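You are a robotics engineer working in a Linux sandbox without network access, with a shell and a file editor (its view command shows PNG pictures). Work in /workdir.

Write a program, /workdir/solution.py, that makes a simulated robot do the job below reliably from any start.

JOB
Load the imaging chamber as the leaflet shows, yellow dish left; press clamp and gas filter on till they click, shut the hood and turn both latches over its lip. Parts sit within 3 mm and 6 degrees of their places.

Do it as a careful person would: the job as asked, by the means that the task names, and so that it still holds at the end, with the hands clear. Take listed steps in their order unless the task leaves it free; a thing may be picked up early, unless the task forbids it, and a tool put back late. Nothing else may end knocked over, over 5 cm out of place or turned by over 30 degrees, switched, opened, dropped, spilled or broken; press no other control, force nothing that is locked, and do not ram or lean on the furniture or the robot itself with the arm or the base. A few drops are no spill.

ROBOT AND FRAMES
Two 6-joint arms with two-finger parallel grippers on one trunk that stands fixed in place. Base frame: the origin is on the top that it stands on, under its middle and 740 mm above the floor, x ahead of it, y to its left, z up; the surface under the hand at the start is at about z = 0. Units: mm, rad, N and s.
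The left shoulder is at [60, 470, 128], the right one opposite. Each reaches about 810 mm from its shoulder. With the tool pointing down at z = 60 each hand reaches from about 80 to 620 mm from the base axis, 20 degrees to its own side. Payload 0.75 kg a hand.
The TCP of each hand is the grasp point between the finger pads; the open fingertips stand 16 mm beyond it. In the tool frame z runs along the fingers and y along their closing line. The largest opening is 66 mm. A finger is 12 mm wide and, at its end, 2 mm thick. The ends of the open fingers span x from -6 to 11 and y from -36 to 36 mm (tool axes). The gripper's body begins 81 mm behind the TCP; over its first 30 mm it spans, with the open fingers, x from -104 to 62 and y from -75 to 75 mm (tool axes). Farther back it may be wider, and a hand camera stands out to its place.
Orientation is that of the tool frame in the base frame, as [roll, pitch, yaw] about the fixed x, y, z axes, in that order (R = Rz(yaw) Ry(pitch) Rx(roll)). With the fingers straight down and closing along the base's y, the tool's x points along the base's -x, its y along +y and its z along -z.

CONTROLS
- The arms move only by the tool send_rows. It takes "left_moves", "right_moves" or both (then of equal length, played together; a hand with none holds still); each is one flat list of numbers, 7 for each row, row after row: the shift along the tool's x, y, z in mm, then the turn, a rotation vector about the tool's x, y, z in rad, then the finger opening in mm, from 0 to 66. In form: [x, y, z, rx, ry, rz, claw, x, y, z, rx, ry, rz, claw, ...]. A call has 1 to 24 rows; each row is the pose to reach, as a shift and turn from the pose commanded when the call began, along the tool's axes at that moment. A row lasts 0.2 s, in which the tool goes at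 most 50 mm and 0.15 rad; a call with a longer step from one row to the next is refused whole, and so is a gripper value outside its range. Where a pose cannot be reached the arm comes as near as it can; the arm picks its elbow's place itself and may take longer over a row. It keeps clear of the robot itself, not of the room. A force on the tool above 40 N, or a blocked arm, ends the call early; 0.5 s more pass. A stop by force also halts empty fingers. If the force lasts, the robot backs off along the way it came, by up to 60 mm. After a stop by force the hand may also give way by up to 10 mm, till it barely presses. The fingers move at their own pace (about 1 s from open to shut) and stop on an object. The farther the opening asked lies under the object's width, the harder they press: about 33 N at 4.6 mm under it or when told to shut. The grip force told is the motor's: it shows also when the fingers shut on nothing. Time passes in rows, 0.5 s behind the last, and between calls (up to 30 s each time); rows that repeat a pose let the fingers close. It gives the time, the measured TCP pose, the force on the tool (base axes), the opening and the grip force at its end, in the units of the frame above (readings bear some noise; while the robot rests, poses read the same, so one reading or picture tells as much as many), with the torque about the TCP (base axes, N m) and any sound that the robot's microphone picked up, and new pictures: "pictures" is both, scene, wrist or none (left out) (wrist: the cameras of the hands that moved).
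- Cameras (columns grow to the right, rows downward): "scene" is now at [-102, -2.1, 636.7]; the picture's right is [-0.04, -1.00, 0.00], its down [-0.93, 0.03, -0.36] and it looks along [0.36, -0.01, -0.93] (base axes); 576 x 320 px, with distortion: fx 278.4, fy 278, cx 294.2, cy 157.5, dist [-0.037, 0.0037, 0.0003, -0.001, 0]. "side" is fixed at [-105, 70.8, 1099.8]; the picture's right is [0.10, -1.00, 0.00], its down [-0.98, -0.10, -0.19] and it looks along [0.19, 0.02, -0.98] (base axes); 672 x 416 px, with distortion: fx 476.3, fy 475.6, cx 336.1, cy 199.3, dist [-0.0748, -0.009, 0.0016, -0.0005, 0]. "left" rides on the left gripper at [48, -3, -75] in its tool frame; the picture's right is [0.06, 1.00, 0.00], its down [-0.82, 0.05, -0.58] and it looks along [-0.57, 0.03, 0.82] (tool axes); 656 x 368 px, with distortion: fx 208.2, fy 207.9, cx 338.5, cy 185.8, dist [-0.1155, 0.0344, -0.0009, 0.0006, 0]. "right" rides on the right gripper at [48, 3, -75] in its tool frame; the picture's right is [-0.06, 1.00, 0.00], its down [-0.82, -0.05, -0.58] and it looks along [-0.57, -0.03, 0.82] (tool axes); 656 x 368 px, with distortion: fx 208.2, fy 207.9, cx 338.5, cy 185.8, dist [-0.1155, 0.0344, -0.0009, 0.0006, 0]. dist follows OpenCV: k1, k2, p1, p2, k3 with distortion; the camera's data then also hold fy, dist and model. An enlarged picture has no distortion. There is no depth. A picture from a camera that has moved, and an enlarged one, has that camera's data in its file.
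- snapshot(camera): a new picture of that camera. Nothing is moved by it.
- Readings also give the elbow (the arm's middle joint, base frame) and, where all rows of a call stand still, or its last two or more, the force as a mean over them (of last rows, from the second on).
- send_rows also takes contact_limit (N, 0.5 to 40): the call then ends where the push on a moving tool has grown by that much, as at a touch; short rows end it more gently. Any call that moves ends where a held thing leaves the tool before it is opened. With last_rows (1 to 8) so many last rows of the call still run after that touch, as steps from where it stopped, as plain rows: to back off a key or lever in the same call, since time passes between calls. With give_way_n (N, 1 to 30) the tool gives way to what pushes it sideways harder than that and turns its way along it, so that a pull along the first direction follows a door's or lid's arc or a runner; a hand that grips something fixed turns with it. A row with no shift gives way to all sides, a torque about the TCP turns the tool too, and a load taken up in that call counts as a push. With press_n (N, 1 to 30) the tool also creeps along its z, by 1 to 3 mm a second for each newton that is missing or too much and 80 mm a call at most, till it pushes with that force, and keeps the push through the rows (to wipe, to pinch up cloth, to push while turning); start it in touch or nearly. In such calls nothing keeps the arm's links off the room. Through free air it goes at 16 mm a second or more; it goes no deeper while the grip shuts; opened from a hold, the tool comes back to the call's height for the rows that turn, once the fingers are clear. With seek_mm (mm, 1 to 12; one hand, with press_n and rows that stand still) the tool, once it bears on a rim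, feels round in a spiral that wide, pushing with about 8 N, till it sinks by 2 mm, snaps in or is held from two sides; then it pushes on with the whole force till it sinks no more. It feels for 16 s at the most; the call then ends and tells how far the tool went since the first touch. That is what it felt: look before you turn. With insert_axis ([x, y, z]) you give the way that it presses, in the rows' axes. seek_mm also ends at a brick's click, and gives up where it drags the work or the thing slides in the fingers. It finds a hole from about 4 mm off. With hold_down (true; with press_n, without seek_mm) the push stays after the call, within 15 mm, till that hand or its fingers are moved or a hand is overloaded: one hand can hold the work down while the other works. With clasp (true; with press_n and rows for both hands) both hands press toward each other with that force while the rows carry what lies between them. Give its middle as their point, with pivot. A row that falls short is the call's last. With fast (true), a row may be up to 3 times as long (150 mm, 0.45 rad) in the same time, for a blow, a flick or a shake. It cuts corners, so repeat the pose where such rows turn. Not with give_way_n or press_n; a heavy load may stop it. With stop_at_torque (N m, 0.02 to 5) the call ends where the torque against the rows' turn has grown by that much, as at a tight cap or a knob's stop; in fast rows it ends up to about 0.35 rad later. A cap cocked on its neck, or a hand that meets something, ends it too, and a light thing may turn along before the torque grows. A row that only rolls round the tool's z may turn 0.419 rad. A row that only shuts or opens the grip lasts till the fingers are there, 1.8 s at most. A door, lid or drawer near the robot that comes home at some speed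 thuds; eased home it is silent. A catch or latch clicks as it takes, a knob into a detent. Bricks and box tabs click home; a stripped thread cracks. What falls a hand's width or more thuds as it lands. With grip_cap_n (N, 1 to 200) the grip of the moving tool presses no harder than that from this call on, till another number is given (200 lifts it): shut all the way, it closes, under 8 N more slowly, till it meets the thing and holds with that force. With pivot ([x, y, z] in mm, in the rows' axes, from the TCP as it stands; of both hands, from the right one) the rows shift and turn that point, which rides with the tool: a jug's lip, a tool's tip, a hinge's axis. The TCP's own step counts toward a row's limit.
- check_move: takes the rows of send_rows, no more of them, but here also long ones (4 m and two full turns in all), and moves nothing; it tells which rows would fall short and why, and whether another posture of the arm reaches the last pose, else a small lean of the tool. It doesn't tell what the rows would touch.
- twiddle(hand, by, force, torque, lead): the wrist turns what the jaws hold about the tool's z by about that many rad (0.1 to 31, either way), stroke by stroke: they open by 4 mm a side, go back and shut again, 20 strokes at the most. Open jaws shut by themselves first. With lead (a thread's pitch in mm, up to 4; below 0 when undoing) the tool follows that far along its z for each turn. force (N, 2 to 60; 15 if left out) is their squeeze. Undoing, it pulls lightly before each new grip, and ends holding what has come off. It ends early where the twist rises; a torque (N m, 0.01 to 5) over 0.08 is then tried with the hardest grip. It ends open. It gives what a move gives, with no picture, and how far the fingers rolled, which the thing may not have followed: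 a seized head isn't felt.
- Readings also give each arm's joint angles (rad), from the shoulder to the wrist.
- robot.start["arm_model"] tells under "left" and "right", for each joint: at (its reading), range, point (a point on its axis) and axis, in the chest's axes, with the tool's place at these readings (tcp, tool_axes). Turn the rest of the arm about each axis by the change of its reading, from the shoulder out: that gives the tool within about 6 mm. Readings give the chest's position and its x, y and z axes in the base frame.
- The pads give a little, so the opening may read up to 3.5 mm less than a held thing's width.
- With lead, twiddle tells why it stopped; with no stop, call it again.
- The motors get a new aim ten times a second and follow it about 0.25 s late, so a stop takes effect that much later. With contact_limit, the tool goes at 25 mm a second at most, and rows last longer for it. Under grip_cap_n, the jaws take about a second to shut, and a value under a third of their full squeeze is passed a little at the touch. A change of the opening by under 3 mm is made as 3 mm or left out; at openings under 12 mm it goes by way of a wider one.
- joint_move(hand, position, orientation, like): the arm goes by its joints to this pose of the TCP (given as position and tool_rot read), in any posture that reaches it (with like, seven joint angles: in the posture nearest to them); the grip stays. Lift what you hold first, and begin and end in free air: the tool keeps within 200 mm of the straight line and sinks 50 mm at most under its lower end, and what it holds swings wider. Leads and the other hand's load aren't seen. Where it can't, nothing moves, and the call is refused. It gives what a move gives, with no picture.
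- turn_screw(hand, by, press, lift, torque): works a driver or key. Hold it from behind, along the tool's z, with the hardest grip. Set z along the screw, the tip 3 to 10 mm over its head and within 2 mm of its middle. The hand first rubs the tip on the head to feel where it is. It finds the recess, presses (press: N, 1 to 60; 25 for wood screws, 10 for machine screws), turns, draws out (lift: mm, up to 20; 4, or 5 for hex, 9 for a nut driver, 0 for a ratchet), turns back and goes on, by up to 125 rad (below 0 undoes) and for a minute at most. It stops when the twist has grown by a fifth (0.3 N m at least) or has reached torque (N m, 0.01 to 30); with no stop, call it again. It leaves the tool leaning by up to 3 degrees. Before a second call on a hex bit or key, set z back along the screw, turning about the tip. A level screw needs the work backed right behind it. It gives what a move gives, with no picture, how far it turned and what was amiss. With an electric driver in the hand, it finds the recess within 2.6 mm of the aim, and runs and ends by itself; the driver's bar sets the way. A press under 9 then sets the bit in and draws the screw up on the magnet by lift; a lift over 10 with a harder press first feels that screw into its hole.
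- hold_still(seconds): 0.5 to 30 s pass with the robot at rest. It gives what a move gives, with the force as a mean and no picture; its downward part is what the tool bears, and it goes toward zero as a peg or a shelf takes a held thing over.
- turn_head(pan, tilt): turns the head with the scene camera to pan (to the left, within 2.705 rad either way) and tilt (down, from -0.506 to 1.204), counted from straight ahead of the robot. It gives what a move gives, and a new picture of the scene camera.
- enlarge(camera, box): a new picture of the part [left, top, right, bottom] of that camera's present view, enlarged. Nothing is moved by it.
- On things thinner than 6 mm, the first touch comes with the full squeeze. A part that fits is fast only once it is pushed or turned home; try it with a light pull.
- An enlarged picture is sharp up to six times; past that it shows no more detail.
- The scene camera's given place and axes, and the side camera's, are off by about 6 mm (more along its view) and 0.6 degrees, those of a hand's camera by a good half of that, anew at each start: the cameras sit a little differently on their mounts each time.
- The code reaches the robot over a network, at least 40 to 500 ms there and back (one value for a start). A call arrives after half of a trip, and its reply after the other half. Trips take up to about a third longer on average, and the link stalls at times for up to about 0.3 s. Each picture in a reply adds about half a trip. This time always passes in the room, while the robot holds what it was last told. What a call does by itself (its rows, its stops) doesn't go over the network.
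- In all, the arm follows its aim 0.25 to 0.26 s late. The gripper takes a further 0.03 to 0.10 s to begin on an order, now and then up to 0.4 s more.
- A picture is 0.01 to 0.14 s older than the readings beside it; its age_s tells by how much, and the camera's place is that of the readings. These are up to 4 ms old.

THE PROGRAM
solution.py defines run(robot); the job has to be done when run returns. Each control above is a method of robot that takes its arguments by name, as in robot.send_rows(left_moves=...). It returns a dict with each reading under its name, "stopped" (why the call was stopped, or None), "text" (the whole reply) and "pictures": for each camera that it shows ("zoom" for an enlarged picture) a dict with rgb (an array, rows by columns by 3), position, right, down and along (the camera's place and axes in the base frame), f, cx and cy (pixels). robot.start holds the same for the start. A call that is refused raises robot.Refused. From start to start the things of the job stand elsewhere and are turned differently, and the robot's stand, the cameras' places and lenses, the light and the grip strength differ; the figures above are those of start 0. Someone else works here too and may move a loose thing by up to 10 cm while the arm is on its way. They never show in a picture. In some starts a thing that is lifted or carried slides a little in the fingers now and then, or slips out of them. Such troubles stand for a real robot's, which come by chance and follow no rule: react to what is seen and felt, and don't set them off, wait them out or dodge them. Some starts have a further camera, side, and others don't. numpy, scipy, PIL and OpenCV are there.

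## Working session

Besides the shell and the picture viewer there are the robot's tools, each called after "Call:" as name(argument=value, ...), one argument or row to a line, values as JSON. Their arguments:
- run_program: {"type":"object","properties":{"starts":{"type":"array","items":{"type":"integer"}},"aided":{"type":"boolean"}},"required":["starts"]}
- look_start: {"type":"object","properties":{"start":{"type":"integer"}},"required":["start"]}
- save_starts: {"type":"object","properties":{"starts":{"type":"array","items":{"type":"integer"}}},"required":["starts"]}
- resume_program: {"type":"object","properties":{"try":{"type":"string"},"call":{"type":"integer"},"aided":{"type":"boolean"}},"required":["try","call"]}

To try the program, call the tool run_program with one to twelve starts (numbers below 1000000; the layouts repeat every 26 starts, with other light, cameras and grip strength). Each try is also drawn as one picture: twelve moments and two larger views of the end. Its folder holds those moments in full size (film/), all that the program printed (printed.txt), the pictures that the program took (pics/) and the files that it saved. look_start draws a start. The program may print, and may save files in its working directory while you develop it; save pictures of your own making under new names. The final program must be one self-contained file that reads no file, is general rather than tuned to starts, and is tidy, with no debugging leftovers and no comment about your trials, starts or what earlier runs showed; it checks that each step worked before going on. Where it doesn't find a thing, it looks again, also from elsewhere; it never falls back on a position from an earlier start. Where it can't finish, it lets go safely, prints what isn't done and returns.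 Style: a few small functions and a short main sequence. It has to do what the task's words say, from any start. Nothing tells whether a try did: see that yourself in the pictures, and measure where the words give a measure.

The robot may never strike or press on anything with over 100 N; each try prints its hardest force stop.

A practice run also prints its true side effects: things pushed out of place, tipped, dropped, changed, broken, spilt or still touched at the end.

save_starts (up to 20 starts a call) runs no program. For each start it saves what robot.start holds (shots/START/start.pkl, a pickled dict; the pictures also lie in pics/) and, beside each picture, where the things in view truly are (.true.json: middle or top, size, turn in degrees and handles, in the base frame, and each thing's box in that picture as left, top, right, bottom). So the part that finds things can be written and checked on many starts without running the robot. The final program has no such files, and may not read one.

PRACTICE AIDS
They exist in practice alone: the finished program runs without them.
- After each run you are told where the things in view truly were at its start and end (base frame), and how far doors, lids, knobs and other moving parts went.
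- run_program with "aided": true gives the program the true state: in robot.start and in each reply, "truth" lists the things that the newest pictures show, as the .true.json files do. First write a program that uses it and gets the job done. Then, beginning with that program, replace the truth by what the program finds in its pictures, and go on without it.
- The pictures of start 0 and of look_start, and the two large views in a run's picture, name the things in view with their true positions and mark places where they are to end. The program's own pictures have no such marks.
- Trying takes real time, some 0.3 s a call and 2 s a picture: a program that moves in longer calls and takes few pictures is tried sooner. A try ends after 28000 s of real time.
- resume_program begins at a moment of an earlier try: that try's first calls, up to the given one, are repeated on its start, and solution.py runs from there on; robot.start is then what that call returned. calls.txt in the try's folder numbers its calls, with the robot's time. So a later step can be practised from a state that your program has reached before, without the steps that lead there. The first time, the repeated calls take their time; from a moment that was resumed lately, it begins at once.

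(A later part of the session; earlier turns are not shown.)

```bash
cd /workdir; awk '/>> load trough/{c++} />> load carrier/{exit} c>=1' runs/043_start89/log.txt | grep -E "^>>|offset |plan|!!|TROUGH" | grep -v ">> offset\|>> line_up" | cut -c1-150 | head -100; python3 dev/stats.py runs/043_* | cut -c1-200
```

```text
>> load trough
    fit 7 TROUGH q=0.05 n=266 d=[1.5 0.5 0.2] [ 0.   0.  -0.3]
    fit 8 TROUGH q=0.10 n=266 d=[-1.2  4.   0. ] [-0.  -0.   0.5]
    fit 9 TROUGH q=0.03 n=266 d=[-0.8  0.7 -0.1] [ 0.  -0.   0.5]
    fit 10 TROUGH q=0.97 n=94 d=[0.7 0.7 0.2] [-0.  -0.   2.6]
>> plan_grip trough
   plan left yaw -83.0 lean -0.0 [ 2.6  2.8 27.8] seat yaw -90.0 3.0s
>> pick trough
    fit 20 TROUGH q=0.97 n=276 d=[-1.9 -1.  -4.2] [0.  0.2 0.1]
   offset 2.25 -4.20 [-1.9 -1.  -4.2] [0.  0.  0.1]
    fit 22 TROUGH q=0.92 n=277 d=[-2.  -0.3 -1.6] [-0.1  0.3  0. ]
   offset 4.20 -5.82 [-3.8 -1.2 -5.8] [0.  0.  0.1]
    fit 24 TROUGH q=0.63 n=272 d=[-1.  -1.2 -0.3] [-0.   0.6 -0.1]
   offset 5.45 -6.15 [-4.8 -2.5 -6.2] [0. 0. 0.]
    fit 26 TROUGH q=0.97 n=251 d=[ 0.5 -1.   1.4] [ 0.4  0.9 -0.2]
>> set_down trough
    fit 28 TROUGH q=0.58 n=248 d=[0.1 1.8 1. ] [-0.4 -1.3 -0. ]
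    fit 29 TROUGH q=0.58 n=247 d=[0.2 2.  1. ] [-0.5 -1.4 -0. ]
    fit 31 TROUGH q=0.73 n=247 d=[0.  0.2 0. ] [ 0.  -0.1 -0. ]
    fit 33 TROUGH q=0.78 n=247 d=[-0.   0.1 -0. ] [-0.2  0.1 -0. ]
   offset 0.87 -2.82 [-0.8  0.2 -2.9] [-0.1  0.1 -0. ]
>> lower trough
    fit 35 TROUGH q=0.58 n=247 d=[-0.   0.2  0. ] [0.1 0.  0. ]
    fit 36 TROUGH q=0.58 n=246 d=[-0.   0.2  0. ] [0.1 0.1 0. ]
   offset 1.73 2.15 [ 0.9 -1.4  1.9] [-0.2 -0.1 -0.1]
    fit 38 TROUGH q=0.73 n=246 d=[-0.   0.1  0. ] [0.1 0.  0. ]
    fit 40 TROUGH q=0.78 n=246 d=[-0.  -0.1 -0. ] [-0.1  0.1 -0. ]
   offset 0.21 -0.53 [-0.  -0.2 -0.7] [0.2 0.2 0. ]
>> lower trough
    fit 42 TROUGH q=0.58 n=246 d=[-0.   0.1 -0. ] [-0.  0. -0.]
    fit 43 TROUGH q=0.63 n=246 d=[-0.   0.2  0. ] [-0.   0.1 -0. ]
   offset 1.77 2.68 [ 0.3 -1.6  2.2] [-0.3 -0.5 -0.3]
    fit 45 TROUGH q=0.78 n=246 d=[-0.  0.  0.] [ 0.1 -0.   0. ]
    fit 47 TROUGH q=0.83 n=246 d=[ 0. -0.  0.] [-0.  -0.1  0. ]
   offset 1.78 -2.32 [-0.3  1.7 -2.9] [0.5 0.  0.1]
    fit 49 TROUGH q=0.78 n=246 d=[ 0.  0. -0.] [ 0.1 -0.   0. ]
   offset 0.35 1.12 [-0.2  0.2  1.1] [-0.  0. -0.]
>> lower trough
    fit 51 TROUGH q=0.63 n=247 d=[-0.  -0.2  0. ] [-0.5 -0.  -0.2]
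   offset 1.43 3.09 [ 0.6 -0.9  2.1] [-0.8 -0.2 -0.4]
    fit 53 TROUGH q=0.92 n=246 d=[0.  0.1 0. ] [-0.  -0.1  0. ]
    fit 55 TROUGH q=0.83 n=246 d=[0.  0.1 0. ] [-0.1 -0.1 -0. ]
   offset 0.63 -0.89 [ 0.2  0.6 -0.9] [0. 0. 0.]
>> lower trough
    fit 57 TROUGH q=0.58 n=246 d=[-0. -0. -0.] [0.  0.1 0. ]
    fit 58 TROUGH q=0.58 n=246 d=[-0. -0. -0.] [0.  0.1 0. ]
   offset 2.01 1.83 [ 0.8 -1.6  1.4] [-0.3 -0.5 -0.3]
    fit 60 TROUGH q=0.78 n=246 d=[0. 0. 0.] [-0.1 -0.  -0. ]
    fit 62 TROUGH q=0.82 n=246 d=[-0.  0. -0.] [-0.1  0.1 -0. ]
   offset 0.60 -0.74 [ 0.5  0.1 -0.8] [ 0.   0.1 -0.1]
>> lower trough
    fit 64 TROUGH q=0.58 n=246 d=[-0. -0. -0.] [0.1 0.1 0. ]
    fit 65 TROUGH q=0.58 n=246 d=[-0.  -0.1 -0. ] [0.1 0.1 0. ]
   offset 2.74 2.30 [ 1.7 -1.6  2.2] [-0.  -0.3 -0.4]
    fit 67 TROUGH q=0.92 n=246 d=[ 0. -0. -0.] [ 0.  -0.1  0. ]
    fit 69 TROUGH q=0.87 n=246 d=[-0.   0.   0.1] [-0. -0.  0.]
   offset 0.94 -0.84 [-0.3  0.8 -1.2] [ 0.3 -0.1 -0.1]
>> lower trough
    fit 71 TROUGH q=0.63 n=248 d=[ 0.  -1.2  0.1] [-1.9 -0.2 -0.3]
   offset 1.32 4.46 [ 0.6 -1.   2.1] [-1.9 -0.3 -0.1]
    fit 73 TROUGH q=0.83 n=247 d=[ 0.   0.3 -0.1] [-0.3  0.  -0.1]
    fit 75 TROUGH q=0.92 n=247 d=[ 0.   0.1 -0. ] [-0.1 -0.  -0. ]
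   offset 0.34 -0.14 [ 0.1  0.3 -0.4] [-0.2  0.1  0. ]
>> lower trough
    fit 77 TROUGH q=0.63 n=245 d=[-0.1  0.3  0.1] [0.5 0.1 0. ]
   offset 3.15 2.46 [ 1.1 -2.5  2.4] [ 0.  -0.4 -0.5]
!! the trough does not go into its place
>> put_back trough
>> let_go
>> load trough
    fit 78 TROUGH q=0.97 n=94 d=[-0.2 -0.1  0.1] [ 0.  -0.   0.8]
>> plan_grip trough
   plan left yaw -83.0 lean -0.0 [27.6  2.8 27.8] seat yaw -90.0 1.5s
>> pick trough
    fit 88 TROUGH q=0.91 n=237 d=[-3.   0.1 -4.3] [0.  0.  0.2]
   offset 3.27 -4.33 [-3.   0.1 -4.3] [0.  0.  0.2]
    fit 90 TROUGH q=0.97 n=229 d=[-0.1 -0.1 -0.3] [-0.   0.4  0. ]
   offset 3.40 -4.64 [-3.1 -0.1 -4.6] [0.  0.  0.2]
    fit 92 TROUGH q=0.68 n=221 d=[-0.3 -0.7 -0.1] [-0.   0.6 -0.1]
   offset 3.60 -4.69 [-3.4 -0.7 -4.7] [0.  0.  0.1]
    fit 94 TROUGH q=0.94 n=201 d=[ 1.7 -0.7  1.5] [ 1.   0.7 -0.1]
>> set_down trough
    fit 96 TROUGH q=0.91 n=200 d=[0.  1.1 1. ] [-0.  -1.   0.1]
    fit 98 TROUGH q=0.90 n=200 d=[ 0.  -0.  -0.1] [-0.2 -0.1 -0. ]
    fit 100 TROUGH q=0.89 n=198 d=[ 0.   0.  -0.1] [-0.1 -0.1 -0. ]
   offset 1.10 -1.46 [-0.7  0.5 -1.7] [0.2 0.1 0.2]
    fit 102 TROUGH q=0.90 n=198 d=[0. 0. 0.] [-0.  -0.1 -0. ]
   offset 0.79 -1.25 [-0.6  0.5 -1.4] [ 0.2 -0.  -0. ]
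>> lower trough
    fit 104 TROUGH q=0.87 n=198 d=[-0.   0.1  0. ] [-0.2 -0.1  0. ]
   offset 1.62 1.16 [ 1.  -1.   0.1] [-0.7 -0.5 -0.1]
>> let_go
    fit 106 TROUGH q=0.86 n=226 d=[0.3 0.6 0. ] [-0.3 -1.4 -0.1]
   offset 0.74 0.69 [0.3 0.6 0. ] [-0.3 -1.4 -0.1]
>> let_go
043_start104 Fmax 26@clamp mark 0.44#58 othe 0.65#2 LEAF 0.95#6 TROU 0.16#17 CARR 0.76#59 DISH 0.62#22 COVE 0.50#133 CLAM 0.72#182 FILT 0.57#190 HOOD 0.19#212 LATC 0.48#225
    seated 1.3/1.5 0.7/0.6 0.7/-0.2 0.6/-0.0 0.7/-0.5 1.2/-0.5 | relower {} | ['!! the trough is not where it was@trough', '!! The chamber is loaded, shut and latched.@turn_latch right latch']
043_start105 Fmax 27@turn_latch left latch mark 0.10#192 othe 0.62#2 LEAF 0.00#6 TROU 0.83#26 CARR 0.74#63 DISH 0.42#41 COVE 0.67#153 CLAM 0.75#175 FILT 0.58#186 HOOD 0.11#208 LATC 0.72#221
    seated 0.5/-0.3 0.0/0.1 0.7/0.3 1.0/0.1 0.6/-0.5 1.6/-0.7 | relower {} | ['!! The chamber is loaded, shut and latched.@turn_latch right latch']
043_start106 Fmax 26@clamp mark 0.03#187 othe 0.62#2 LEAF 0.00#7 TROU 0.68#24 CARR 0.79#61 DISH 0.52#72 COVE 0.75#150 CLAM 0.74#171 FILT 0.71#182 HOOD 0.03#199 LATC 0.47#214
    seated 0.5/-0.1 0.1/0.6 1.1/0.2 0.8/-0.1 0.8/-0.3 1.9/-0.3 | relower {} | ['!! The chamber is loaded, shut and latched.@turn_latch right latch']
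043_start107 Fmax 31@clamp mark 0.40#190 othe 0.65#2 LEAF 0.98#6 TROU 0.53#27 CARR 0.71#63 DISH 0.40#40 COVE 0.31#152 CLAM 0.73#176 FILT 0.42#188 HOOD 0.04#203 LATC 0.46#224
    seated 1.0/1.0 0.3/0.2 1.4/-0.0 0.8/-0.2 0.5/-0.5 0.8/-0.5 | relower {} | ['!! The chamber is loaded, shut and latched.@turn_latch right latch']
043_start108 Fmax 25@yellow dish mark 0.01#198 othe 0.63#2 LEAF 0.98#6 TROU 0.01#17 CARR 0.78#66 DISH 0.49#22 COVE 0.66#140 CLAM 0.71#185 FILT 0.63#199 HOOD 0.15#210 LATC 0.50#227
    seated 2.1/1.9 0.3/-0.7 0.4/-0.8 0.6/-0.5 0.1/-1.2 0.5/-0.7 | relower {} | ['!! the trough is not where it was@trough', '!! The chamber is loaded, shut and latched.@turn_latch right latch']
043_start109 Fmax 31@clamp mark 0.51#176 othe 0.66#2 LEAF 0.98#6 TROU 0.58#33 CARR 0.83#37 DISH 0.50#38 COVE 0.65#146 CLAM 0.75#167 FILT 0.55#177 HOOD 0.00#195 LATC 0.47#216
    seated 0.4/0.5 0.7/-0.1 0.2/0.0 0.4/0.1 1.6/-0.7 0.8/-0.3 | relower {} | ['!! The chamber is loaded, shut and latched.@turn_latch right latch']
043_start110 Fmax 28@clamp mark 0.09#181 othe 0.66#2 LEAF 0.98#6 TROU 0.78#21 CARR 0.80#49 DISH 0.50#36 COVE 0.51#121 CLAM 0.71#166 FILT 0.60#182 HOOD 0.17#194 LATC 0.67#208
    seated 0.1/0.4 0.3/0.0 0.9/0.3 1.1/0.2 1.3/-0.2 1.1/-0.8 | relower {} | ['!! The chamber is loaded, shut and latched.@turn_latch right latch']
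043_start111 Fmax 27@clamp mark 0.47#156 othe 0.62#4 LEAF 0.98#6 TROU 0.63#22 CARR 0.81#50 DISH 0.50#36 COVE 0.00#144 CLAM 0.77#180 FILT 0.61#194 HOOD 0.17#205 LATC 0.77#216
    seated 0.9/0.8 0.3/0.4 0.5/0.2 0.5/0.2 0.6/-0.4 0.2/-0.7 | relower {} | ['!! the cover of the red dish is not where it was@c.red dish', '!! The chamber is loaded, shut and latched.@turn_latch righ
043_start87 Fmax 26@clamp mark 0.50#180 othe 0.61#2 LEAF 0.00#7 TROU 0.58#35 CARR 0.83#52 DISH 0.51#41 COVE 0.71#126 CLAM 0.74#173 FILT 0.48#183 HOOD 0.14#197 LATC 0.71#214
    seated 1.5/1.1 0.6/0.3 0.4/0.0 0.7/0.0 1.1/-0.5 1.4/-0.5 | relower {} | ['!! The chamber is loaded, shut and latched.@turn_latch right latch']
043_start88 Fmax 28@clamp mark 0.52#193 othe 0.66#2 LEAF 0.98#6 TROU 0.80#7 CARR 0.67#58 DISH 0.00#95 COVE 0.59#157 CLAM 0.77#179 FILT 0.54#189 HOOD 0.04#208 LATC 0.49#229
    seated 0.5/-0.2 0.6/0.1 0.4/0.2 0.8/0.1 0.3/-0.1 0.4/-0.5 | relower {} | ['!! the red dish is not where it was@red dish', '!! The chamber is loaded, shut and latched.@turn_latch right latch']
043_start89 Fmax 27@yellow dish mark 0.21#91 othe 0.66#4 LEAF 0.94#6 TROU 0.03#9 CARR 0.78#130 DISH 0.51#80 COVE 0.63#194 CLAM 0.71#241 FILT 0.56#257 HOOD 0.00#265 LATC 0.82#280
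    seated 0.7/0.7 0.2/0.6 0.3/0.3 0.8/0.1 0.6/-0.1 0.2/-0.4 | relower {'trough': 8} | ['!! the trough does not go into its place@trough', '!! The chamber is loaded, shut and latched.@turn_latch right
043_start90 Fmax 28@clamp mark 0.37#52 othe 0.65#2 LEAF 0.96#6 TROU 0.03#7 CARR 0.64#63 DISH 0.46#66 COVE 0.53#127 CLAM 0.71#171 FILT 0.55#187 HOOD 0.11#204 LATC 0.20#215
    seated 0.7/1.7 0.2/0.5 0.6/-0.0 0.6/-0.2 0.5/-0.5 0.3/-0.3 | relower {} | ['!! The chamber is loaded, shut and latched.@turn_latch right latch']
```

```bash
cd /workdir/dev; ls; wc -l s[1-8]_*.py; cat s1_poses.py s2_solids.py
```

```text
a1.pkl
a1.py
a2.py
b.sh
ba.py
ba2.py
base.py
build.sh
c1.py
c2.pkl
c2.py
c3.py
d1.py
d2.py
d3.py
d4.py
e1.py
e2.py
e3.py
e4.py
e5.py
f1.py
f2.py
f3.py
f4.pkl
f4.py
f5.pkl
f5.py
guard2.pkl
h0.py
j1.py
j2.py
log.txt
m1.py
mm.py
mont.py
old
p1_geom.py
p2_vision.py
s1_poses.py
s2_solids.py
s3_vision.py
s4_cell.py
s5_hand.py
s6_steps.py
sl.py
st.py
stats.py
t1.py
t2.py
t3.py
t4.py
t5.py
t6.py
t7.py
t8.py
t9.py
tools.py
u1.py
u2.py
u3.py
u4.py
u5.py
u6.py
v1.py
v2.py
v3.py
v4.py
v5.py
vt.py
w1.py
w2.py
w3.py
w4.py
w5.py
w6.py
z0.py
z1.py
ze.py
zn.py
zq.py
zs.py
zx.py
zy.py
   88 s1_poses.py
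  137 s2_solids.py
  158 s3_vision.py
  193 s4_cell.py
  243 s5_hand.py
  302 s6_steps.py
 1121 total
"""Loads the live-cell imaging chamber as its leaflet shows, shuts the hood and latches it.

Things are modelled as convex solids whose outlines are fitted to the pictures: the head camera
finds them, and the hand cameras measure hand, part and seat. Units are mm, rad and N. Poses are
4 x 4 matrices in a level frame that is the base frame as nearly as the head camera can tell.
"""
from contextlib import suppress
from copy import copy
from dataclasses import dataclass
from functools import cache, partial
from itertools import product

import cv2
import numpy as np
from scipy.spatial import ConvexHull
from scipy.spatial.transform import Rotation

PI = np.pi


class Trouble(Exception):
    """A step did not work."""


# ------------------------------------------------------------------ poses

def frame(at=(0, 0, 0), turn=(0, 0, 0)):
    """The pose with this place and this rotation vector."""
    pose = np.eye(4)
    pose[:3, :3] = cv2.Rodrigues(np.array(turn, float))[0]
    pose[:3, 3] = at
    return pose


def shift(x=0.0, y=0.0, z=0.0):
    return frame(at=(x, y, z))


def spin(x=0.0, y=0.0, z=0.0):
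    return frame(turn=(x, y, z))


def inv(matrix):
    return np.linalg.inv(matrix)


def apply(pose, points):
    return np.asarray(points, float) @ pose[:3, :3].T + pose[:3, 3]


def nudge(pose, twist):
    """The pose shifted by twist[:3] and turned about its own origin by twist[3:], in outer axes."""
    moved = frame(turn=twist[3:]) @ pose
    moved[:3, 3] = pose[:3, 3] + twist[:3]
    return moved


def twist_to(pose, goal):
    """The twist that nudges pose to goal."""
    turn = Rotation.from_matrix(goal[:3, :3] @ pose[:3, :3].T).as_rotvec()
    return np.r_[goal[:3, 3] - pose[:3, 3], turn]


def between(start, goal, step):
    """Evenly spaced poses after start up to goal, at most step mm and step / 250 rad apart."""
    twist = twist_to(start, goal)
    count = int(max(np.linalg.norm(twist[:3]), 250 * np.linalg.norm(twist[3:])) / step) + 1
    return [nudge(start, twist * n / count) for n in range(1, count + 1)]


def yaw_of(pose):
    return np.arctan2(pose[1, 0], pose[0, 0])


def level(pose, z):
    """The upright pose at height z with the same x, y and yaw."""
    return shift(*pose[:2, 3], z) @ spin(z=yaw_of(pose))


def wrap(angle, period):
    return (angle + period / 2) % period - period / 2


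def doubt(across, up, tilt, yaw):
    """The covariance of a twist with these standard deviations."""
    return np.diag(np.square([across, across, up, tilt, tilt, yaw]))


# ------------------------------------------------------------------ solids

class Solid:
    """A convex body. Its tone is a weighting of R, G and B that is higher on it than beside it.

    A solid without a tone only stands in the way; a flat one is only a mark on another.
    """

    def __init__(self, corners, tone=None, flat=False, spacing=3.0):
        self.corners, self.tone, self.flat = np.array(corners, float), tone, flat
        hull, edges = ConvexHull(self.corners), []
        for i, k in product(range(len(hull.simplices)), range(3)):
            one, other = hull.equations[i, :3], hull.equations[hull.neighbors[i, k], :3]
            a, b = self.corners[np.delete(hull.simplices[i], k)]
            length = np.linalg.norm(b - a)
            if i < hull.neighbors[i, k] and one @ other < 0.9999 and length > 0.5:
                count = max(1, round(length / spacing))
                edges += [(a + (b - a) * (n + 0.5) / count, (b - a) / length, one, other) for n in range(count)]
        self.faces, self.edges = np.unique(hull.equations.round(6), axis=0), np.array(edges)
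        self.points = np.r_[self.corners, self.edges[::max(1, round(6 / spacing)), 0]]

    def moved(self, pose):
        twin = copy(self)
        twin.corners, twin.points = apply(pose, self.corners), apply(pose, self.points)
        twin.faces, twin.edges = self.faces @ inv(pose), self.edges @ pose[:3, :3].T
        twin.edges[:, 0] += pose[:3, 3]
        return twin

    def outline(self, eye):
        """Rows of: a point on the outline as seen from eye, the edge's way there, the way outward."""
        point, along, one, other = self.edges.transpose(1, 0, 2)
        rim = (((eye - point) * one).sum(1) > 0) != (((eye - point) * other).sum(1) > 0)
        return np.c_[point, along, one + other][rim]

    def covers(self, eye, points, margin=0.0):
        """Which of the points lie behind this body."""
        height = self.faces[:, :3] @ eye + self.faces[:, 3] - margin
        rate = (points - eye) @ self.faces[:, :3].T
        cross = -height / np.where(np.abs(rate) < 1e-9, 1e-9, rate)
        enter = np.where(rate < 0, cross, 0).max(1)
        leave = np.where(rate >= 0, cross, 1).min(1).clip(max=1)
        return (leave - enter) * np.linalg.norm(points - eye, axis=1) > 0.3

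    def distance(self, points):
        """How far the nearest of the points is, at least, outside this body."""
        return (self.faces[:, :3] @ points.T + self.faces[:, 3:]).max(0).min()


def prism(plan, z, tone=None, spacing=3.0):
    """A solid with this plan between two heights, or a flat mark at one height."""
    flat = np.isscalar(z)
    return Solid([(*point, c) for point in plan for c in ((z, z + 0.05) if flat else z)], tone, flat, spacing)


def box(x, y, z, tone=None, spacing=3.0):
    return prism(list(product(x, y)), z, tone, spacing)


def disc(radius, z, tone=None, at=(0, 0)):
    angles = np.linspace(0, 2 * PI, 16 if tone is None else 32, endpoint=False)
    return prism(at + 1.003 * radius * np.c_[np.cos(angles), np.sin(angles)], z, tone, 3.0 if tone else 10.0)


def moved(solids, pose):
    return [solid.moved(pose) for solid in solids]


def both(size):
    return -size, size


def against(tone):
    return tuple(-weight for weight in tone)


# ------------------------------------------------------------------ shapes of the job's things

BRIGHT, DARK, ANY = (.33, .33, .33), (-.33, -.33, -.33), (0, 0, 0)
RED, GREEN, BLUE = (.7, -.7, 0), (-.7, .7, 0), (-.7, 0, .7)
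YELLOW, ORANGE, CREAM = (.2, .5, -.7), (.7, 0, -.7), (.9, .1, -.5)

CHAMBER = [box((-97, 74.8), (-126.8, 98.9), 8, ANY, 6), box((-96, 74), (-126, 98), (0, 7.5), spacing=10),
           box(both(59.8), both(84.85), (8, 23.9), DARK), box((57, 75), both(70), (7, 28), spacing=10),
           box((-83, -69.2), (27.1, 40.9), 8, YELLOW), box((-83, -69.2), (-40.9, -27.1), 8, RED),
           disc(8.5, (8, 25.9), GREEN, (0, -110)), disc(3.5, (26, 35.5), at=(0, -110))]
LATCH = [box(both(3.05), both(13.4), (33.4, 48), ORANGE, 1.5), disc(8, (8.5, 33))]
HOOD = [box((-122.7, -3.2), both(84.8), (0.8, 33.7), DARK, 6), box((-130, -123), both(71), (0, 4)),
        box((-144.7, -123), both(15.1), (18.9, 30.6), BLUE)]
HINGE, HOOD_OPEN, HANDLE = shift(63, 0, 24), np.radians(105), (-137.5, 0, 24.7)
LEAFLET = [Solid([(x + thick, y, z) for x, z in ((-96, 1), (50, 260)) for y in both(210) for thick in (0, .1)],
                 CREAM, flat=True, spacing=12),
           Solid([(x, y, z) for x, z in ((-94, 0), (52, 259), (96, 0)) for y in both(209)], spacing=15)]

TROUGH = [box(both(70), both(11.75), 19, ANY), box(both(67.2), both(9), 19, DARK),
          box(both(66), both(8), 15, BRIGHT), box(both(69.9), both(11.7), (0, 14.9), spacing=6),
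          *(box(x, y, (14.9, 18.9), spacing=10) for side in both(1) for x, y in (
              (both(69.9), (9.1 * side, 11.7 * side)), ((67.3 * side, 69.9 * side), both(11.7))))]
CARRIER = [box(both(70), both(29.9), 7, BLUE), box(both(69.9), both(29.8), (0, 6.9), spacing=6),
           disc(19.2, 7, DARK, (34, 0)), disc(19.2, 7, DARK, (-34, 0)),
           disc(8.05, 22.1, against(BLUE)), disc(7.9, (7, 22)), disc(5.95, 32.8, against(BLUE)), disc(5.8, (22, 32.7))]
DISH = [disc(17.7, 14, ORANGE), disc(15.5, 14, against(ORANGE)), disc(18, (2, 8.7), ORANGE), disc(15, (8.7, 13.9))]
COVER = [disc(20.5, (0, 9.5), ANY), disc(20.5, 9.5, BRIGHT), disc(13.2, 9.5, DARK)]
CLAMP_PLAN = [(a * x, b * y) for x, y in ((57.2, 0), (56.2, 8), (51.2, 17), (42.1, 22))
              for a, b in product(both(1), both(1))]
CLAMP = [prism(CLAMP_PLAN, 2.7, RED), prism(CLAMP_PLAN, (0, 2.6), spacing=6),
         disc(13.7, 2.7, against(RED), (34, 0)), disc(13.7, 2.7, against(RED), (-34, 0)),
         disc(11.1, (2.7, 16.9)), disc(11.2, 17, ANY), disc(6.25, 17, DARK)]
FILTER = [disc(15.15, 15.5, GREEN), disc(15, 23, BRIGHT), disc(15.1, (15.6, 22.9)),
          disc(5.5, (0, 15.5)), disc(3, (23, 32))]
PEG = [disc(21.7, (0, 8))]
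CLUTTER = [box(both(900), both(900), (0, 27), spacing=900)]  # where a loose thing may have been put unseen


# ------------------------------------------------------------------ shapes of the robot

MAST = [disc(51, (0, 45)), disc(42, (45, 100)),
        Solid([(x + a, b, z) for x, z in ((-3, 100), (-125, 450)) for a, b, _ in disc(19, 0).corners], spacing=15)]
BASES = [disc(radius, z, at=(60, y)) for y in both(470) for radius, z in ((108, (0, 12)), (70, (12, 700)))]
TIPS = shift(2.6, 0, 16)                                  # the middle of the fingertips, in the tool frame
DOWN = spin(y=PI)
FINGER = np.array([(-2.3, -.1, 15.9), (7.55, -.1, 16.05), (7.5, 1.45, 16.2), (-2.3, 1.45, 15.9),
                   (-19.06, 4.57, -30), (14.7, 17.7, -20), (15.5, 0, -20), (-17, 17.7, -30)])
FINGER_BULK = np.array([(x, y, z) for x, z, thick in ((-2.5, 16, 2), (7.7, 16, 2), (-21, -35, 25), (26, -35, 25),
                                                      (-21, -81, 28), (30, -81, 28)) for y in (0, thick)])
GRIPPER = [box(both(27), both(75), (-111, -81), spacing=10), box((30, 68), both(22), (-111, -68), spacing=10),
           box((-104, -27), both(20), (-150, -96), spacing=15), box(both(35), both(40), (-230, -111), spacing=20)]


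def fingers(shape, opening, tone=None, spacing=1.5):
    return [Solid((shape + (0, opening / 2, 0)) * (1, side, 1), tone, spacing=spacing) for side in both(1)]


@cache
def hand_solids(opening):
    return fingers(FINGER_BULK, opening, spacing=6) + GRIPPER
```

```bash
cd /workdir/dev; cat s3_vision.py s4_cell.py
```

```text
# ------------------------------------------------------------------ pictures

class View:
    """A picture and the pose of its camera."""

    def __init__(self, picture):
        self.rgb = np.asarray(picture["rgb"], np.float32)
        self.focal = np.array([picture["f"], picture.get("fy", picture["f"])])
        self.centre = np.array([picture["cx"], picture["cy"]]) - 0.5
        self.dist = picture.get("dist", np.zeros(5))
        self.pose = shift(*picture["position"])
        self.pose[:3, :3] = Rotation.from_matrix(np.c_[picture["right"], picture["down"], picture["along"]]).as_matrix()
        self.blockers = []                                # solids that may stand in the way

    def project(self, points):
        local = apply(inv(self.pose), np.atleast_2d(points))
        x, y = (local[:, :2] / local[:, 2:].clip(min=1e-3)).T
        k1, k2, p1, p2, k3 = self.dist
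        r2 = (x * x + y * y).clip(max=1.4 * np.square(self.centre / self.focal).sum())
        gain = 1 + r2 * (k1 + r2 * (k2 + r2 * k3))
        bent = np.c_[x * gain + 2 * p1 * x * y + p2 * (r2 + 2 * x * x),
                     y * gain + 2 * p2 * x * y + p1 * (r2 + 2 * y * y)]
        return (bent * self.focal + self.centre).clip(-1e4, 1e4)

    def inside(self, pixels):
        return ((pixels > 3) & (pixels < np.array(self.rgb.shape[1::-1]) - 4)).all(-1)

    def colours(self, pixels):
        return cv2.remap(self.rgb, np.float32(pixels), None, cv2.INTER_LINEAR, borderMode=cv2.BORDER_REPLICATE)

    def shows(self, points):
        shown = self.inside(self.project(points))
        for solid in self.blockers:
            if not solid.flat:
                shown[shown] = ~solid.covers(self.pose[:3, 3], points[shown], 1.0)
        return shown


def rims(solids, eye):
    """The outline rows of the solids that they do not hide from eye themselves, each with its tone."""
    rows = [np.c_[rim, np.tile((*solid.tone, n), (len(rim), 1))]
            for n, solid in enumerate(solids) if solid.tone for rim in [solid.outline(eye)]]
    rows = np.vstack(rows)
    for n, solid in enumerate(solids):
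        if not solid.flat:
            rows = rows[(rows[:, 12] == n) | ~solid.covers(eye, rows[:, :3])]
    return rows[:, :12]


def outline(view, solids, pose):
    """The visible outline: its pixels, outward normals, outward motion per twist, and tones."""
    rows = rims(solids, apply(inv(pose), view.pose[:3, 3]))
    rows = rows[view.shows(apply(pose, rows[:, :3]))]
    points, along, out = apply(pose, rows[:, :3]), rows[:, 3:6] @ pose[:3, :3].T, rows[:, 6:9] @ pose[:3, :3].T
    pixels = view.project(points)
    slope = np.stack([view.project(points + 0.01 * axis) - pixels for axis in np.eye(3)], -1) * 100
    tangent = np.einsum("nij,nj->ni", slope, along)
    normal = tangent[:, ::-1] * (1, -1) / np.linalg.norm(tangent, axis=1, keepdims=True).clip(min=1e-9)
    pull = np.einsum("ni,nij->nj", normal, slope)
    side = np.sign((pull * out).sum(1, keepdims=True))
    return pixels, normal * side, np.c_[pull, np.cross(points - pose[:3, 3], pull)] * side, rows[:, 9:]


def contrast(view, pixels, normal, tones, step, reach):
    """The drop in tone across the outline, at -reach..reach steps along each normal."""
    across = (np.arange(-reach - 1, reach + 2) * np.reshape(step, (-1, 1)))[..., None] * normal[:, None]
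    aside = (normal[:, ::-1] * (1, -1))[:, None]
    strip = sum(view.colours(pixels[:, None] + across + k * aside) for k in (-1, 0, 1)) / 3
    drop = strip[:, :-2] - strip[:, 2:]
    return np.where(tones.any(1, keepdims=True), np.einsum("nkc,nc->nk", drop, tones), np.abs(drop).mean(-1))


def nearest_edges(view, pixels, normal, tones, slack):
    """How far out the picture's edge lies from each outline pixel, and how much that counts."""
    drop, offsets = contrast(view, pixels, normal, tones, 0.75, 7), 0.75 * np.arange(-6, 7)
    peaks = drop[:, 1:-1].clip(min=0) * (drop[:, 1:-1] >= drop[:, :-2]) * (drop[:, 1:-1] > drop[:, 2:])
    best = (np.sqrt(peaks) * np.exp(-(offsets / slack) ** 2 / 6)).argmax(1)
    before, at, after = (drop[np.arange(len(drop)), best + k] for k in range(3))
    gap = offsets[best] + 0.75 * (0.5 * (after - before) / (2 * at - before - after).clip(min=1e-3)).clip(-1, 1)
    return gap, np.tanh((at - 3).clip(min=0) / 8) / (1 + (gap / slack) ** 2) ** 2


def fit_once(view, solids, guess, covariance, rng):
    """Tries random twists on ever finer scales, then polishes on the nearest edges."""
    prior, pose, width = inv(covariance), guess, None
    while width is None or width > 1.3:
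        pixels, normal, motion, tones = outline(view, solids, pose)
        if len(pixels) < 12:
            return guess, 0.0, 0 * prior
        gram = motion.T @ motion / len(motion)
        width = np.sqrt(np.trace(gram @ covariance)) if width is None else 0.6 * width
        spread = 1.5 * inv(prior + gram / width ** 2)
        trials = np.r_[np.zeros((1, 6)), rng.standard_normal((1500, 6)) @ np.linalg.cholesky(spread).T]
        step = (np.sqrt(((motion @ spread) * motion).sum(1, keepdims=True)) / 4).clip(min=0.7)
        strength = np.tanh(contrast(view, pixels, normal, tones, step, 14).clip(min=0) / 25)
        cells = np.rint(motion @ trials.T / step).clip(-14, 14).astype(int) + 14
        away = trials + twist_to(guess, pose)
        score = np.take_along_axis(strength, cells, 1).mean(0) - 0.004 * ((away @ prior) * away).sum(1)
        pose = nudge(pose, trials[np.argsort(-score)[:4]].mean(0))
    for slack in (2.0, 1.4, 1.0, 0.8, 0.8):
        pixels, normal, motion, tones = outline(view, solids, pose)
        if len(pixels) < 12:
            return guess, 0.0, 0 * prior
        gap, weight = nearest_edges(view, pixels, normal, tones, slack)
        information = motion.T @ (motion * weight[:, None])
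        pull = motion.T @ (weight * gap) - prior @ twist_to(guess, pose)
        pose = nudge(pose, np.linalg.solve(prior + information, pull))
    found = normal[weight > 0.15]
    return pose, np.linalg.eigvals(inv(normal.T @ normal + np.eye(2) / 2) @ found.T @ found).real.min(), information


def fit(view, solids, guess, covariance, tries=3):
    """The pose near guess at which the solids best match the view, the share of their outline that
    is found there (in its worst direction), and the information that the view gives about that pose."""
    return max((fit_once(view, solids, guess, covariance, np.random.default_rng(n)) for n in range(tries)),
               key=lambda result: result[1])


def search(view, solids, period, area, z=0.0, count=4):
    """The count upright poses at height z, in area (x from, to, y from, to), that match best."""
    cell = max(1.0, max(np.hypot(*solid.corners[:, :2].T).max() for solid in solids) / 70)
    stride, pad, yaws = (2, 73, np.arange(-period / 2, period / 2, PI / 90)) if period else (1, 25, [0.0])
    xs, ys = (np.arange(low - pad * cell, high + pad * cell, cell) for low, high in (area[:2], area[2:]))
    grid = np.stack(np.meshgrid(xs, ys, indexing="ij"), -1)
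    eye = view.pose[:3, 3] - (xs.mean(), ys.mean(), z)

    @cache
    def rectified(height):
        points = np.dstack([grid, np.full(grid.shape[:2], z + height)])
        rays = points[::5, ::5] - view.pose[:3, 3]
        on_table = view.pose[:3, 3] + rays * (1 - view.pose[2, 3]) / rays[..., 2:]
        shown = view.shows(on_table.reshape(-1, 3)).reshape(rays.shape[:2]).repeat(5, 0).repeat(5, 1)
        colours = view.colours(view.project(points.reshape(-1, 3)).reshape(grid.shape))
        return np.where(shown[:len(xs), :len(ys), None], colours, np.nan)

    @cache
    def toned(height, tone):
        return rectified(height) @ np.float32(tone)

    def probe(row, yaw, outward):
        i, j = pad + np.rint(spin(z=yaw)[:2, :2] @ (row[:2] / cell + outward * row[6:8])).astype(int)
        picture = toned(3 * cell * round(row[2] / 3 / cell), tuple(row[9:]) if row[9:].any() else BRIGHT)
        return picture[i:i + len(xs) - 2 * pad:stride, j:j + len(ys) - 2 * pad:stride]

    def match(yaw):
        rows = rims(solids, apply(spin(z=-yaw), eye))
        return np.nansum([(probe(row, yaw, -1.3) - probe(row, yaw, 1.3)).clip(-20, 20)
                          for row in rows[::1 + len(rows) // 70]], 0)

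    scores = np.array([match(yaw) for yaw in yaws])
    best, places, poses = scores.max(0), grid[pad:-pad:stride, pad:-pad:stride], []
    for _ in range(count):
        i, j = np.unravel_index(best.argmax(), best.shape)
        poses.append(shift(*places[i, j], z) @ spin(z=yaws[scores[:, i, j].argmax()]))
        best[np.linalg.norm(places - places[i, j], axis=-1) < 25 * cell] = -np.inf
    return poses


# ------------------------------------------------------------------ the things on the table

TABLE = (-110, 560, -450, 450)                            # where things are looked for: x from, to, y from, to
TABLE_TOP = [box(TABLE[:2], both(400), 0, spacing=900)]
LOOKOUTS = ((390, 70), (280, 260), (100, 240))            # from where the hands look for what is hidden


@dataclass(eq=False)
class Thing:
    name: str
    solids: list
    period: float = 2 * PI                                # the turn after which it looks the same; 0 if round
    rest: float = 0.0                                     # the height at which it waits
    yellow: bool = None                                   # tells the dishes apart
    pose: np.ndarray = None
    fixed: bool = False                                   # it belongs to the chamber, or sits in it

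    def body(self):
        return moved(self.solids, self.pose)

    def guesses(self, view):
        return search(view, self.solids, self.period, TABLE, self.rest, 5)


@dataclass(eq=False)
class Part(Thing):
    base: Thing = None                                    # what it is set on
    seat: np.ndarray = None                               # its pose on that base
    entry: float = 0.0                                    # how far over the seat it first meets the base
    width: float = 0.0                                    # its width where it is gripped
    tips: float = 0.0                                     # the height of the fingertips over its bottom
    clicks: bool = False
    tried: tuple = ()                                     # the tool's poses at earlier grips

    def place(self):
        return self.base.pose @ self.seat

    def guesses(self, view):
        """A part that has been handled may also lie at its place."""
        return super().guesses(view) + ([self.place()] if self.tried else [])


def leaflet_parts(chamber):
    """The parts in the leaflet's order."""
    across = spin(z=PI / 2)
    trough = Part("trough", TROUGH, PI, base=chamber, seat=shift(33, 0, 16) @ across, entry=8, width=24, tips=12)
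    carrier = Part("carrier", CARRIER, PI, base=chamber, seat=shift(-19, 0, 16) @ across, entry=8, width=16, tips=11)
    dishes = [Part(f"{colour} dish", DISH, 0, yellow=colour == "yellow", base=carrier, seat=shift(x, 0, 3),
                   entry=4, width=35, tips=6.5) for colour, x in (("yellow", 34), ("red", -34))]
    covers = [Part(f"cover of the {dish.name}", COVER, 0, base=dish, seat=shift(z=7), entry=7, width=41, tips=3)
              for dish in dishes]
    clamp = Part("clamp", CLAMP, PI, base=carrier, seat=shift(z=20.7), entry=13, width=22.5, tips=5, clicks=True)
    gas_filter = Part("gas filter", FILTER, 0, rest=8, base=chamber, seat=shift(0, -110, 26), entry=10,
                      width=30.5, tips=10, clicks=True)
    return [trough, carrier, *dishes, *covers, clamp, gas_filter]


def has_yellow_rim(view, pose):
    rim = apply(pose, disc(16.6, 14).corners)
    red, green, blue = np.median(view.colours(view.project(rim)[None])[0], axis=0)
    return green - blue > 0.25 * (red - blue)


def is_gone(view, thing):
    in_sight = view.shows(apply(thing.pose, thing.solids[0].corners)).mean() > 0.5
    return in_sight and fit(view, thing.solids, thing.pose, doubt(1.5, .5, .003, .01), tries=1)[1] < 0.35


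class Cell:
    """What is known of the things, and the cameras that look for them."""

    def __init__(self, robot):
        self.robot, self.cameras, self.mounts = robot, [], {}
        self.chamber = Thing("chamber", CHAMBER, fixed=True)
        self.hood = Thing("hood", HOOD, fixed=True)
        self.latches = [Thing(f"{side} latch", LATCH, PI, fixed=True) for side in ("left", "right")]
        self.leaflet, self.peg = Thing("leaflet", LEAFLET), Thing("peg", PEG)
        self.parts = leaflet_parts(self.chamber)
        self.hands = [Hand(self, side) for side in ("left", "right")]

    def known(self, but=None):
        things = [self.chamber, self.hood, *self.latches, self.leaflet, self.peg, *self.parts]
        return [thing for thing in things if thing.pose is not None and thing is not but]

    def bodies(self, but=None):
        """All that a hand may run into. The errors of the shoulders' places tell where the robot itself stands."""
        stand = shift(*np.mean([hand.error[6:] for hand in self.hands], axis=0))
        return moved(MAST + BASES, stand) + [solid for thing in self.known(but) for solid in thing.body()]

    def blockers(self, but=None):
        return self.bodies(but) + [solid for hand in self.hands for solid in moved(hand_solids(40), hand.pose())]

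    def landmarks(self, but=None):
        """The chamber with all that sits in it, in its own frame."""
        return [solid for thing in self.known(but) if thing.fixed
                for solid in moved(thing.solids, inv(self.chamber.pose) @ thing.pose)]

    def hood_at(self, angle):
        return self.chamber.pose @ HINGE @ spin(y=angle)

    def set_chamber(self, pose):
        self.chamber.pose = pose
        self.hood.pose = self.hood_at(HOOD_OPEN)
        for latch, y in zip(self.latches, (55, -55)):
            latch.pose = pose @ shift(-78, y)

    def picture(self, camera, whole=None, around=None):
        """A view from the head or side camera: all of it, or enlarged around some points."""
        if whole is None:
            view = View(self.robot.snapshot(camera=camera)["pictures"][camera])
        else:
            pixels = whole.project(around)
            middle, half = (pixels.max(0) + pixels.min(0)) / 2, (np.ptp(pixels, axis=0) / 2 + 6).clip(min=40)
            limits = np.clip([middle - half, middle + half], 0, whole.rgb.shape[1::-1])
            view = View(self.robot.enlarge(camera=camera, box=limits.ravel().tolist())["pictures"]["zoom"])
        view.pose = view.pose @ self.mounts.get(camera, np.eye(4))
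        return view

    def close_up(self, camera, whole, solids, pose):
        corners = apply(pose, np.vstack([solid.corners for solid in solids]))
        return self.picture(camera, whole, corners)

    def find_chamber(self, camera):
        """Finds the chamber with the head or side camera, and by it that camera's errors."""
        whole = self.picture(camera)
        for guess in [self.chamber.pose] if self.mounts else search(whole, CHAMBER, 2 * PI, (60, 460, -250, 250)):
            self.set_chamber(guess)
            view = self.close_up(camera, whole, self.landmarks(), guess)
            pose, quality, _ = fit(view, self.landmarks(), guess, doubt(12, 12, .015, .025), tries=6)
            if quality > 0.55:
                self.set_chamber(guess if self.mounts else level(pose, 0))
                self.mounts[camera] = inv(view.pose) @ self.chamber.pose @ inv(pose) @ view.pose
                return True
        return False

    def set_up(self):
        """Ties all cameras to the chamber."""
        self.mounts = {}
        for pan, tilt in ((0, 1.2), (0.25, 1.1), (-0.25, 1.1), (0, 1.0)):
            self.robot.turn_head(pan=pan, tilt=tilt)
            if self.find_chamber("scene"):
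                break
        else:
            raise Trouble("the chamber is not found")
        self.cameras = ["scene"] + ["side"] * ("side" in self.robot.start["pictures"] and self.find_chamber("side"))
        for hand in self.hands:
            hand.find_fingers()
            hand.look()

    def park(self):
        for hand in self.hands:
            hand.park()

    def outlooks(self, thing):
        """Ever more views of the table, each with a way to look closer at the thing in some pose."""
        for camera in self.cameras:
            whole = self.picture(camera)
            wide = whole if thing is self.leaflet else self.close_up(camera, whole, TABLE_TOP, np.eye(4))
            wide.blockers = self.blockers(self.peg)
            yield wide, partial(self.close_up, camera, whole, thing.solids)
        for (x, y), hand in product(LOOKOUTS, self.hands):
            self.park()
            hand.jaws(66)
            with suppress(Trouble):
                hand.travel(shift(x, y * hand.sign, 130) @ spin(z=hand.yaw) @ DOWN, margin=25)
            view = hand.look(self.peg)
            yield view, lambda pose: view

    def find(self, thing):
        """Looks for a loose thing all over the table."""
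        thing.pose = None
        for wide, closer in self.outlooks(thing):
            for guess in thing.guesses(wide):
                view = closer(guess)
                view.blockers = wide.blockers
                pose, quality, _ = fit(view, thing.solids, guess, doubt(4, 1.5, .004, .04))
                if quality > 0.55 and thing.yellow in (None, has_yellow_rim(view, pose)):
                    thing.pose = level(pose, guess[2, 3])
                    return self.park()
        raise Trouble(f"the {thing.name} is not found")

    def survey(self):
        """Finds each loose thing, unless the head camera shows it where it was, or cannot see that place."""
        whole = self.picture("scene")
        wide = self.close_up("scene", whole, TABLE_TOP, np.eye(4))
        for thing in [self.leaflet, *self.parts]:
            view = whole if thing is self.leaflet else wide
            view.blockers = self.blockers(thing)
            if thing.pose is None or not thing.fixed and is_gone(view, thing):
                self.find(thing)
            if thing.rest and not thing.fixed:
                self.peg.pose = level(thing.pose, 0)
```

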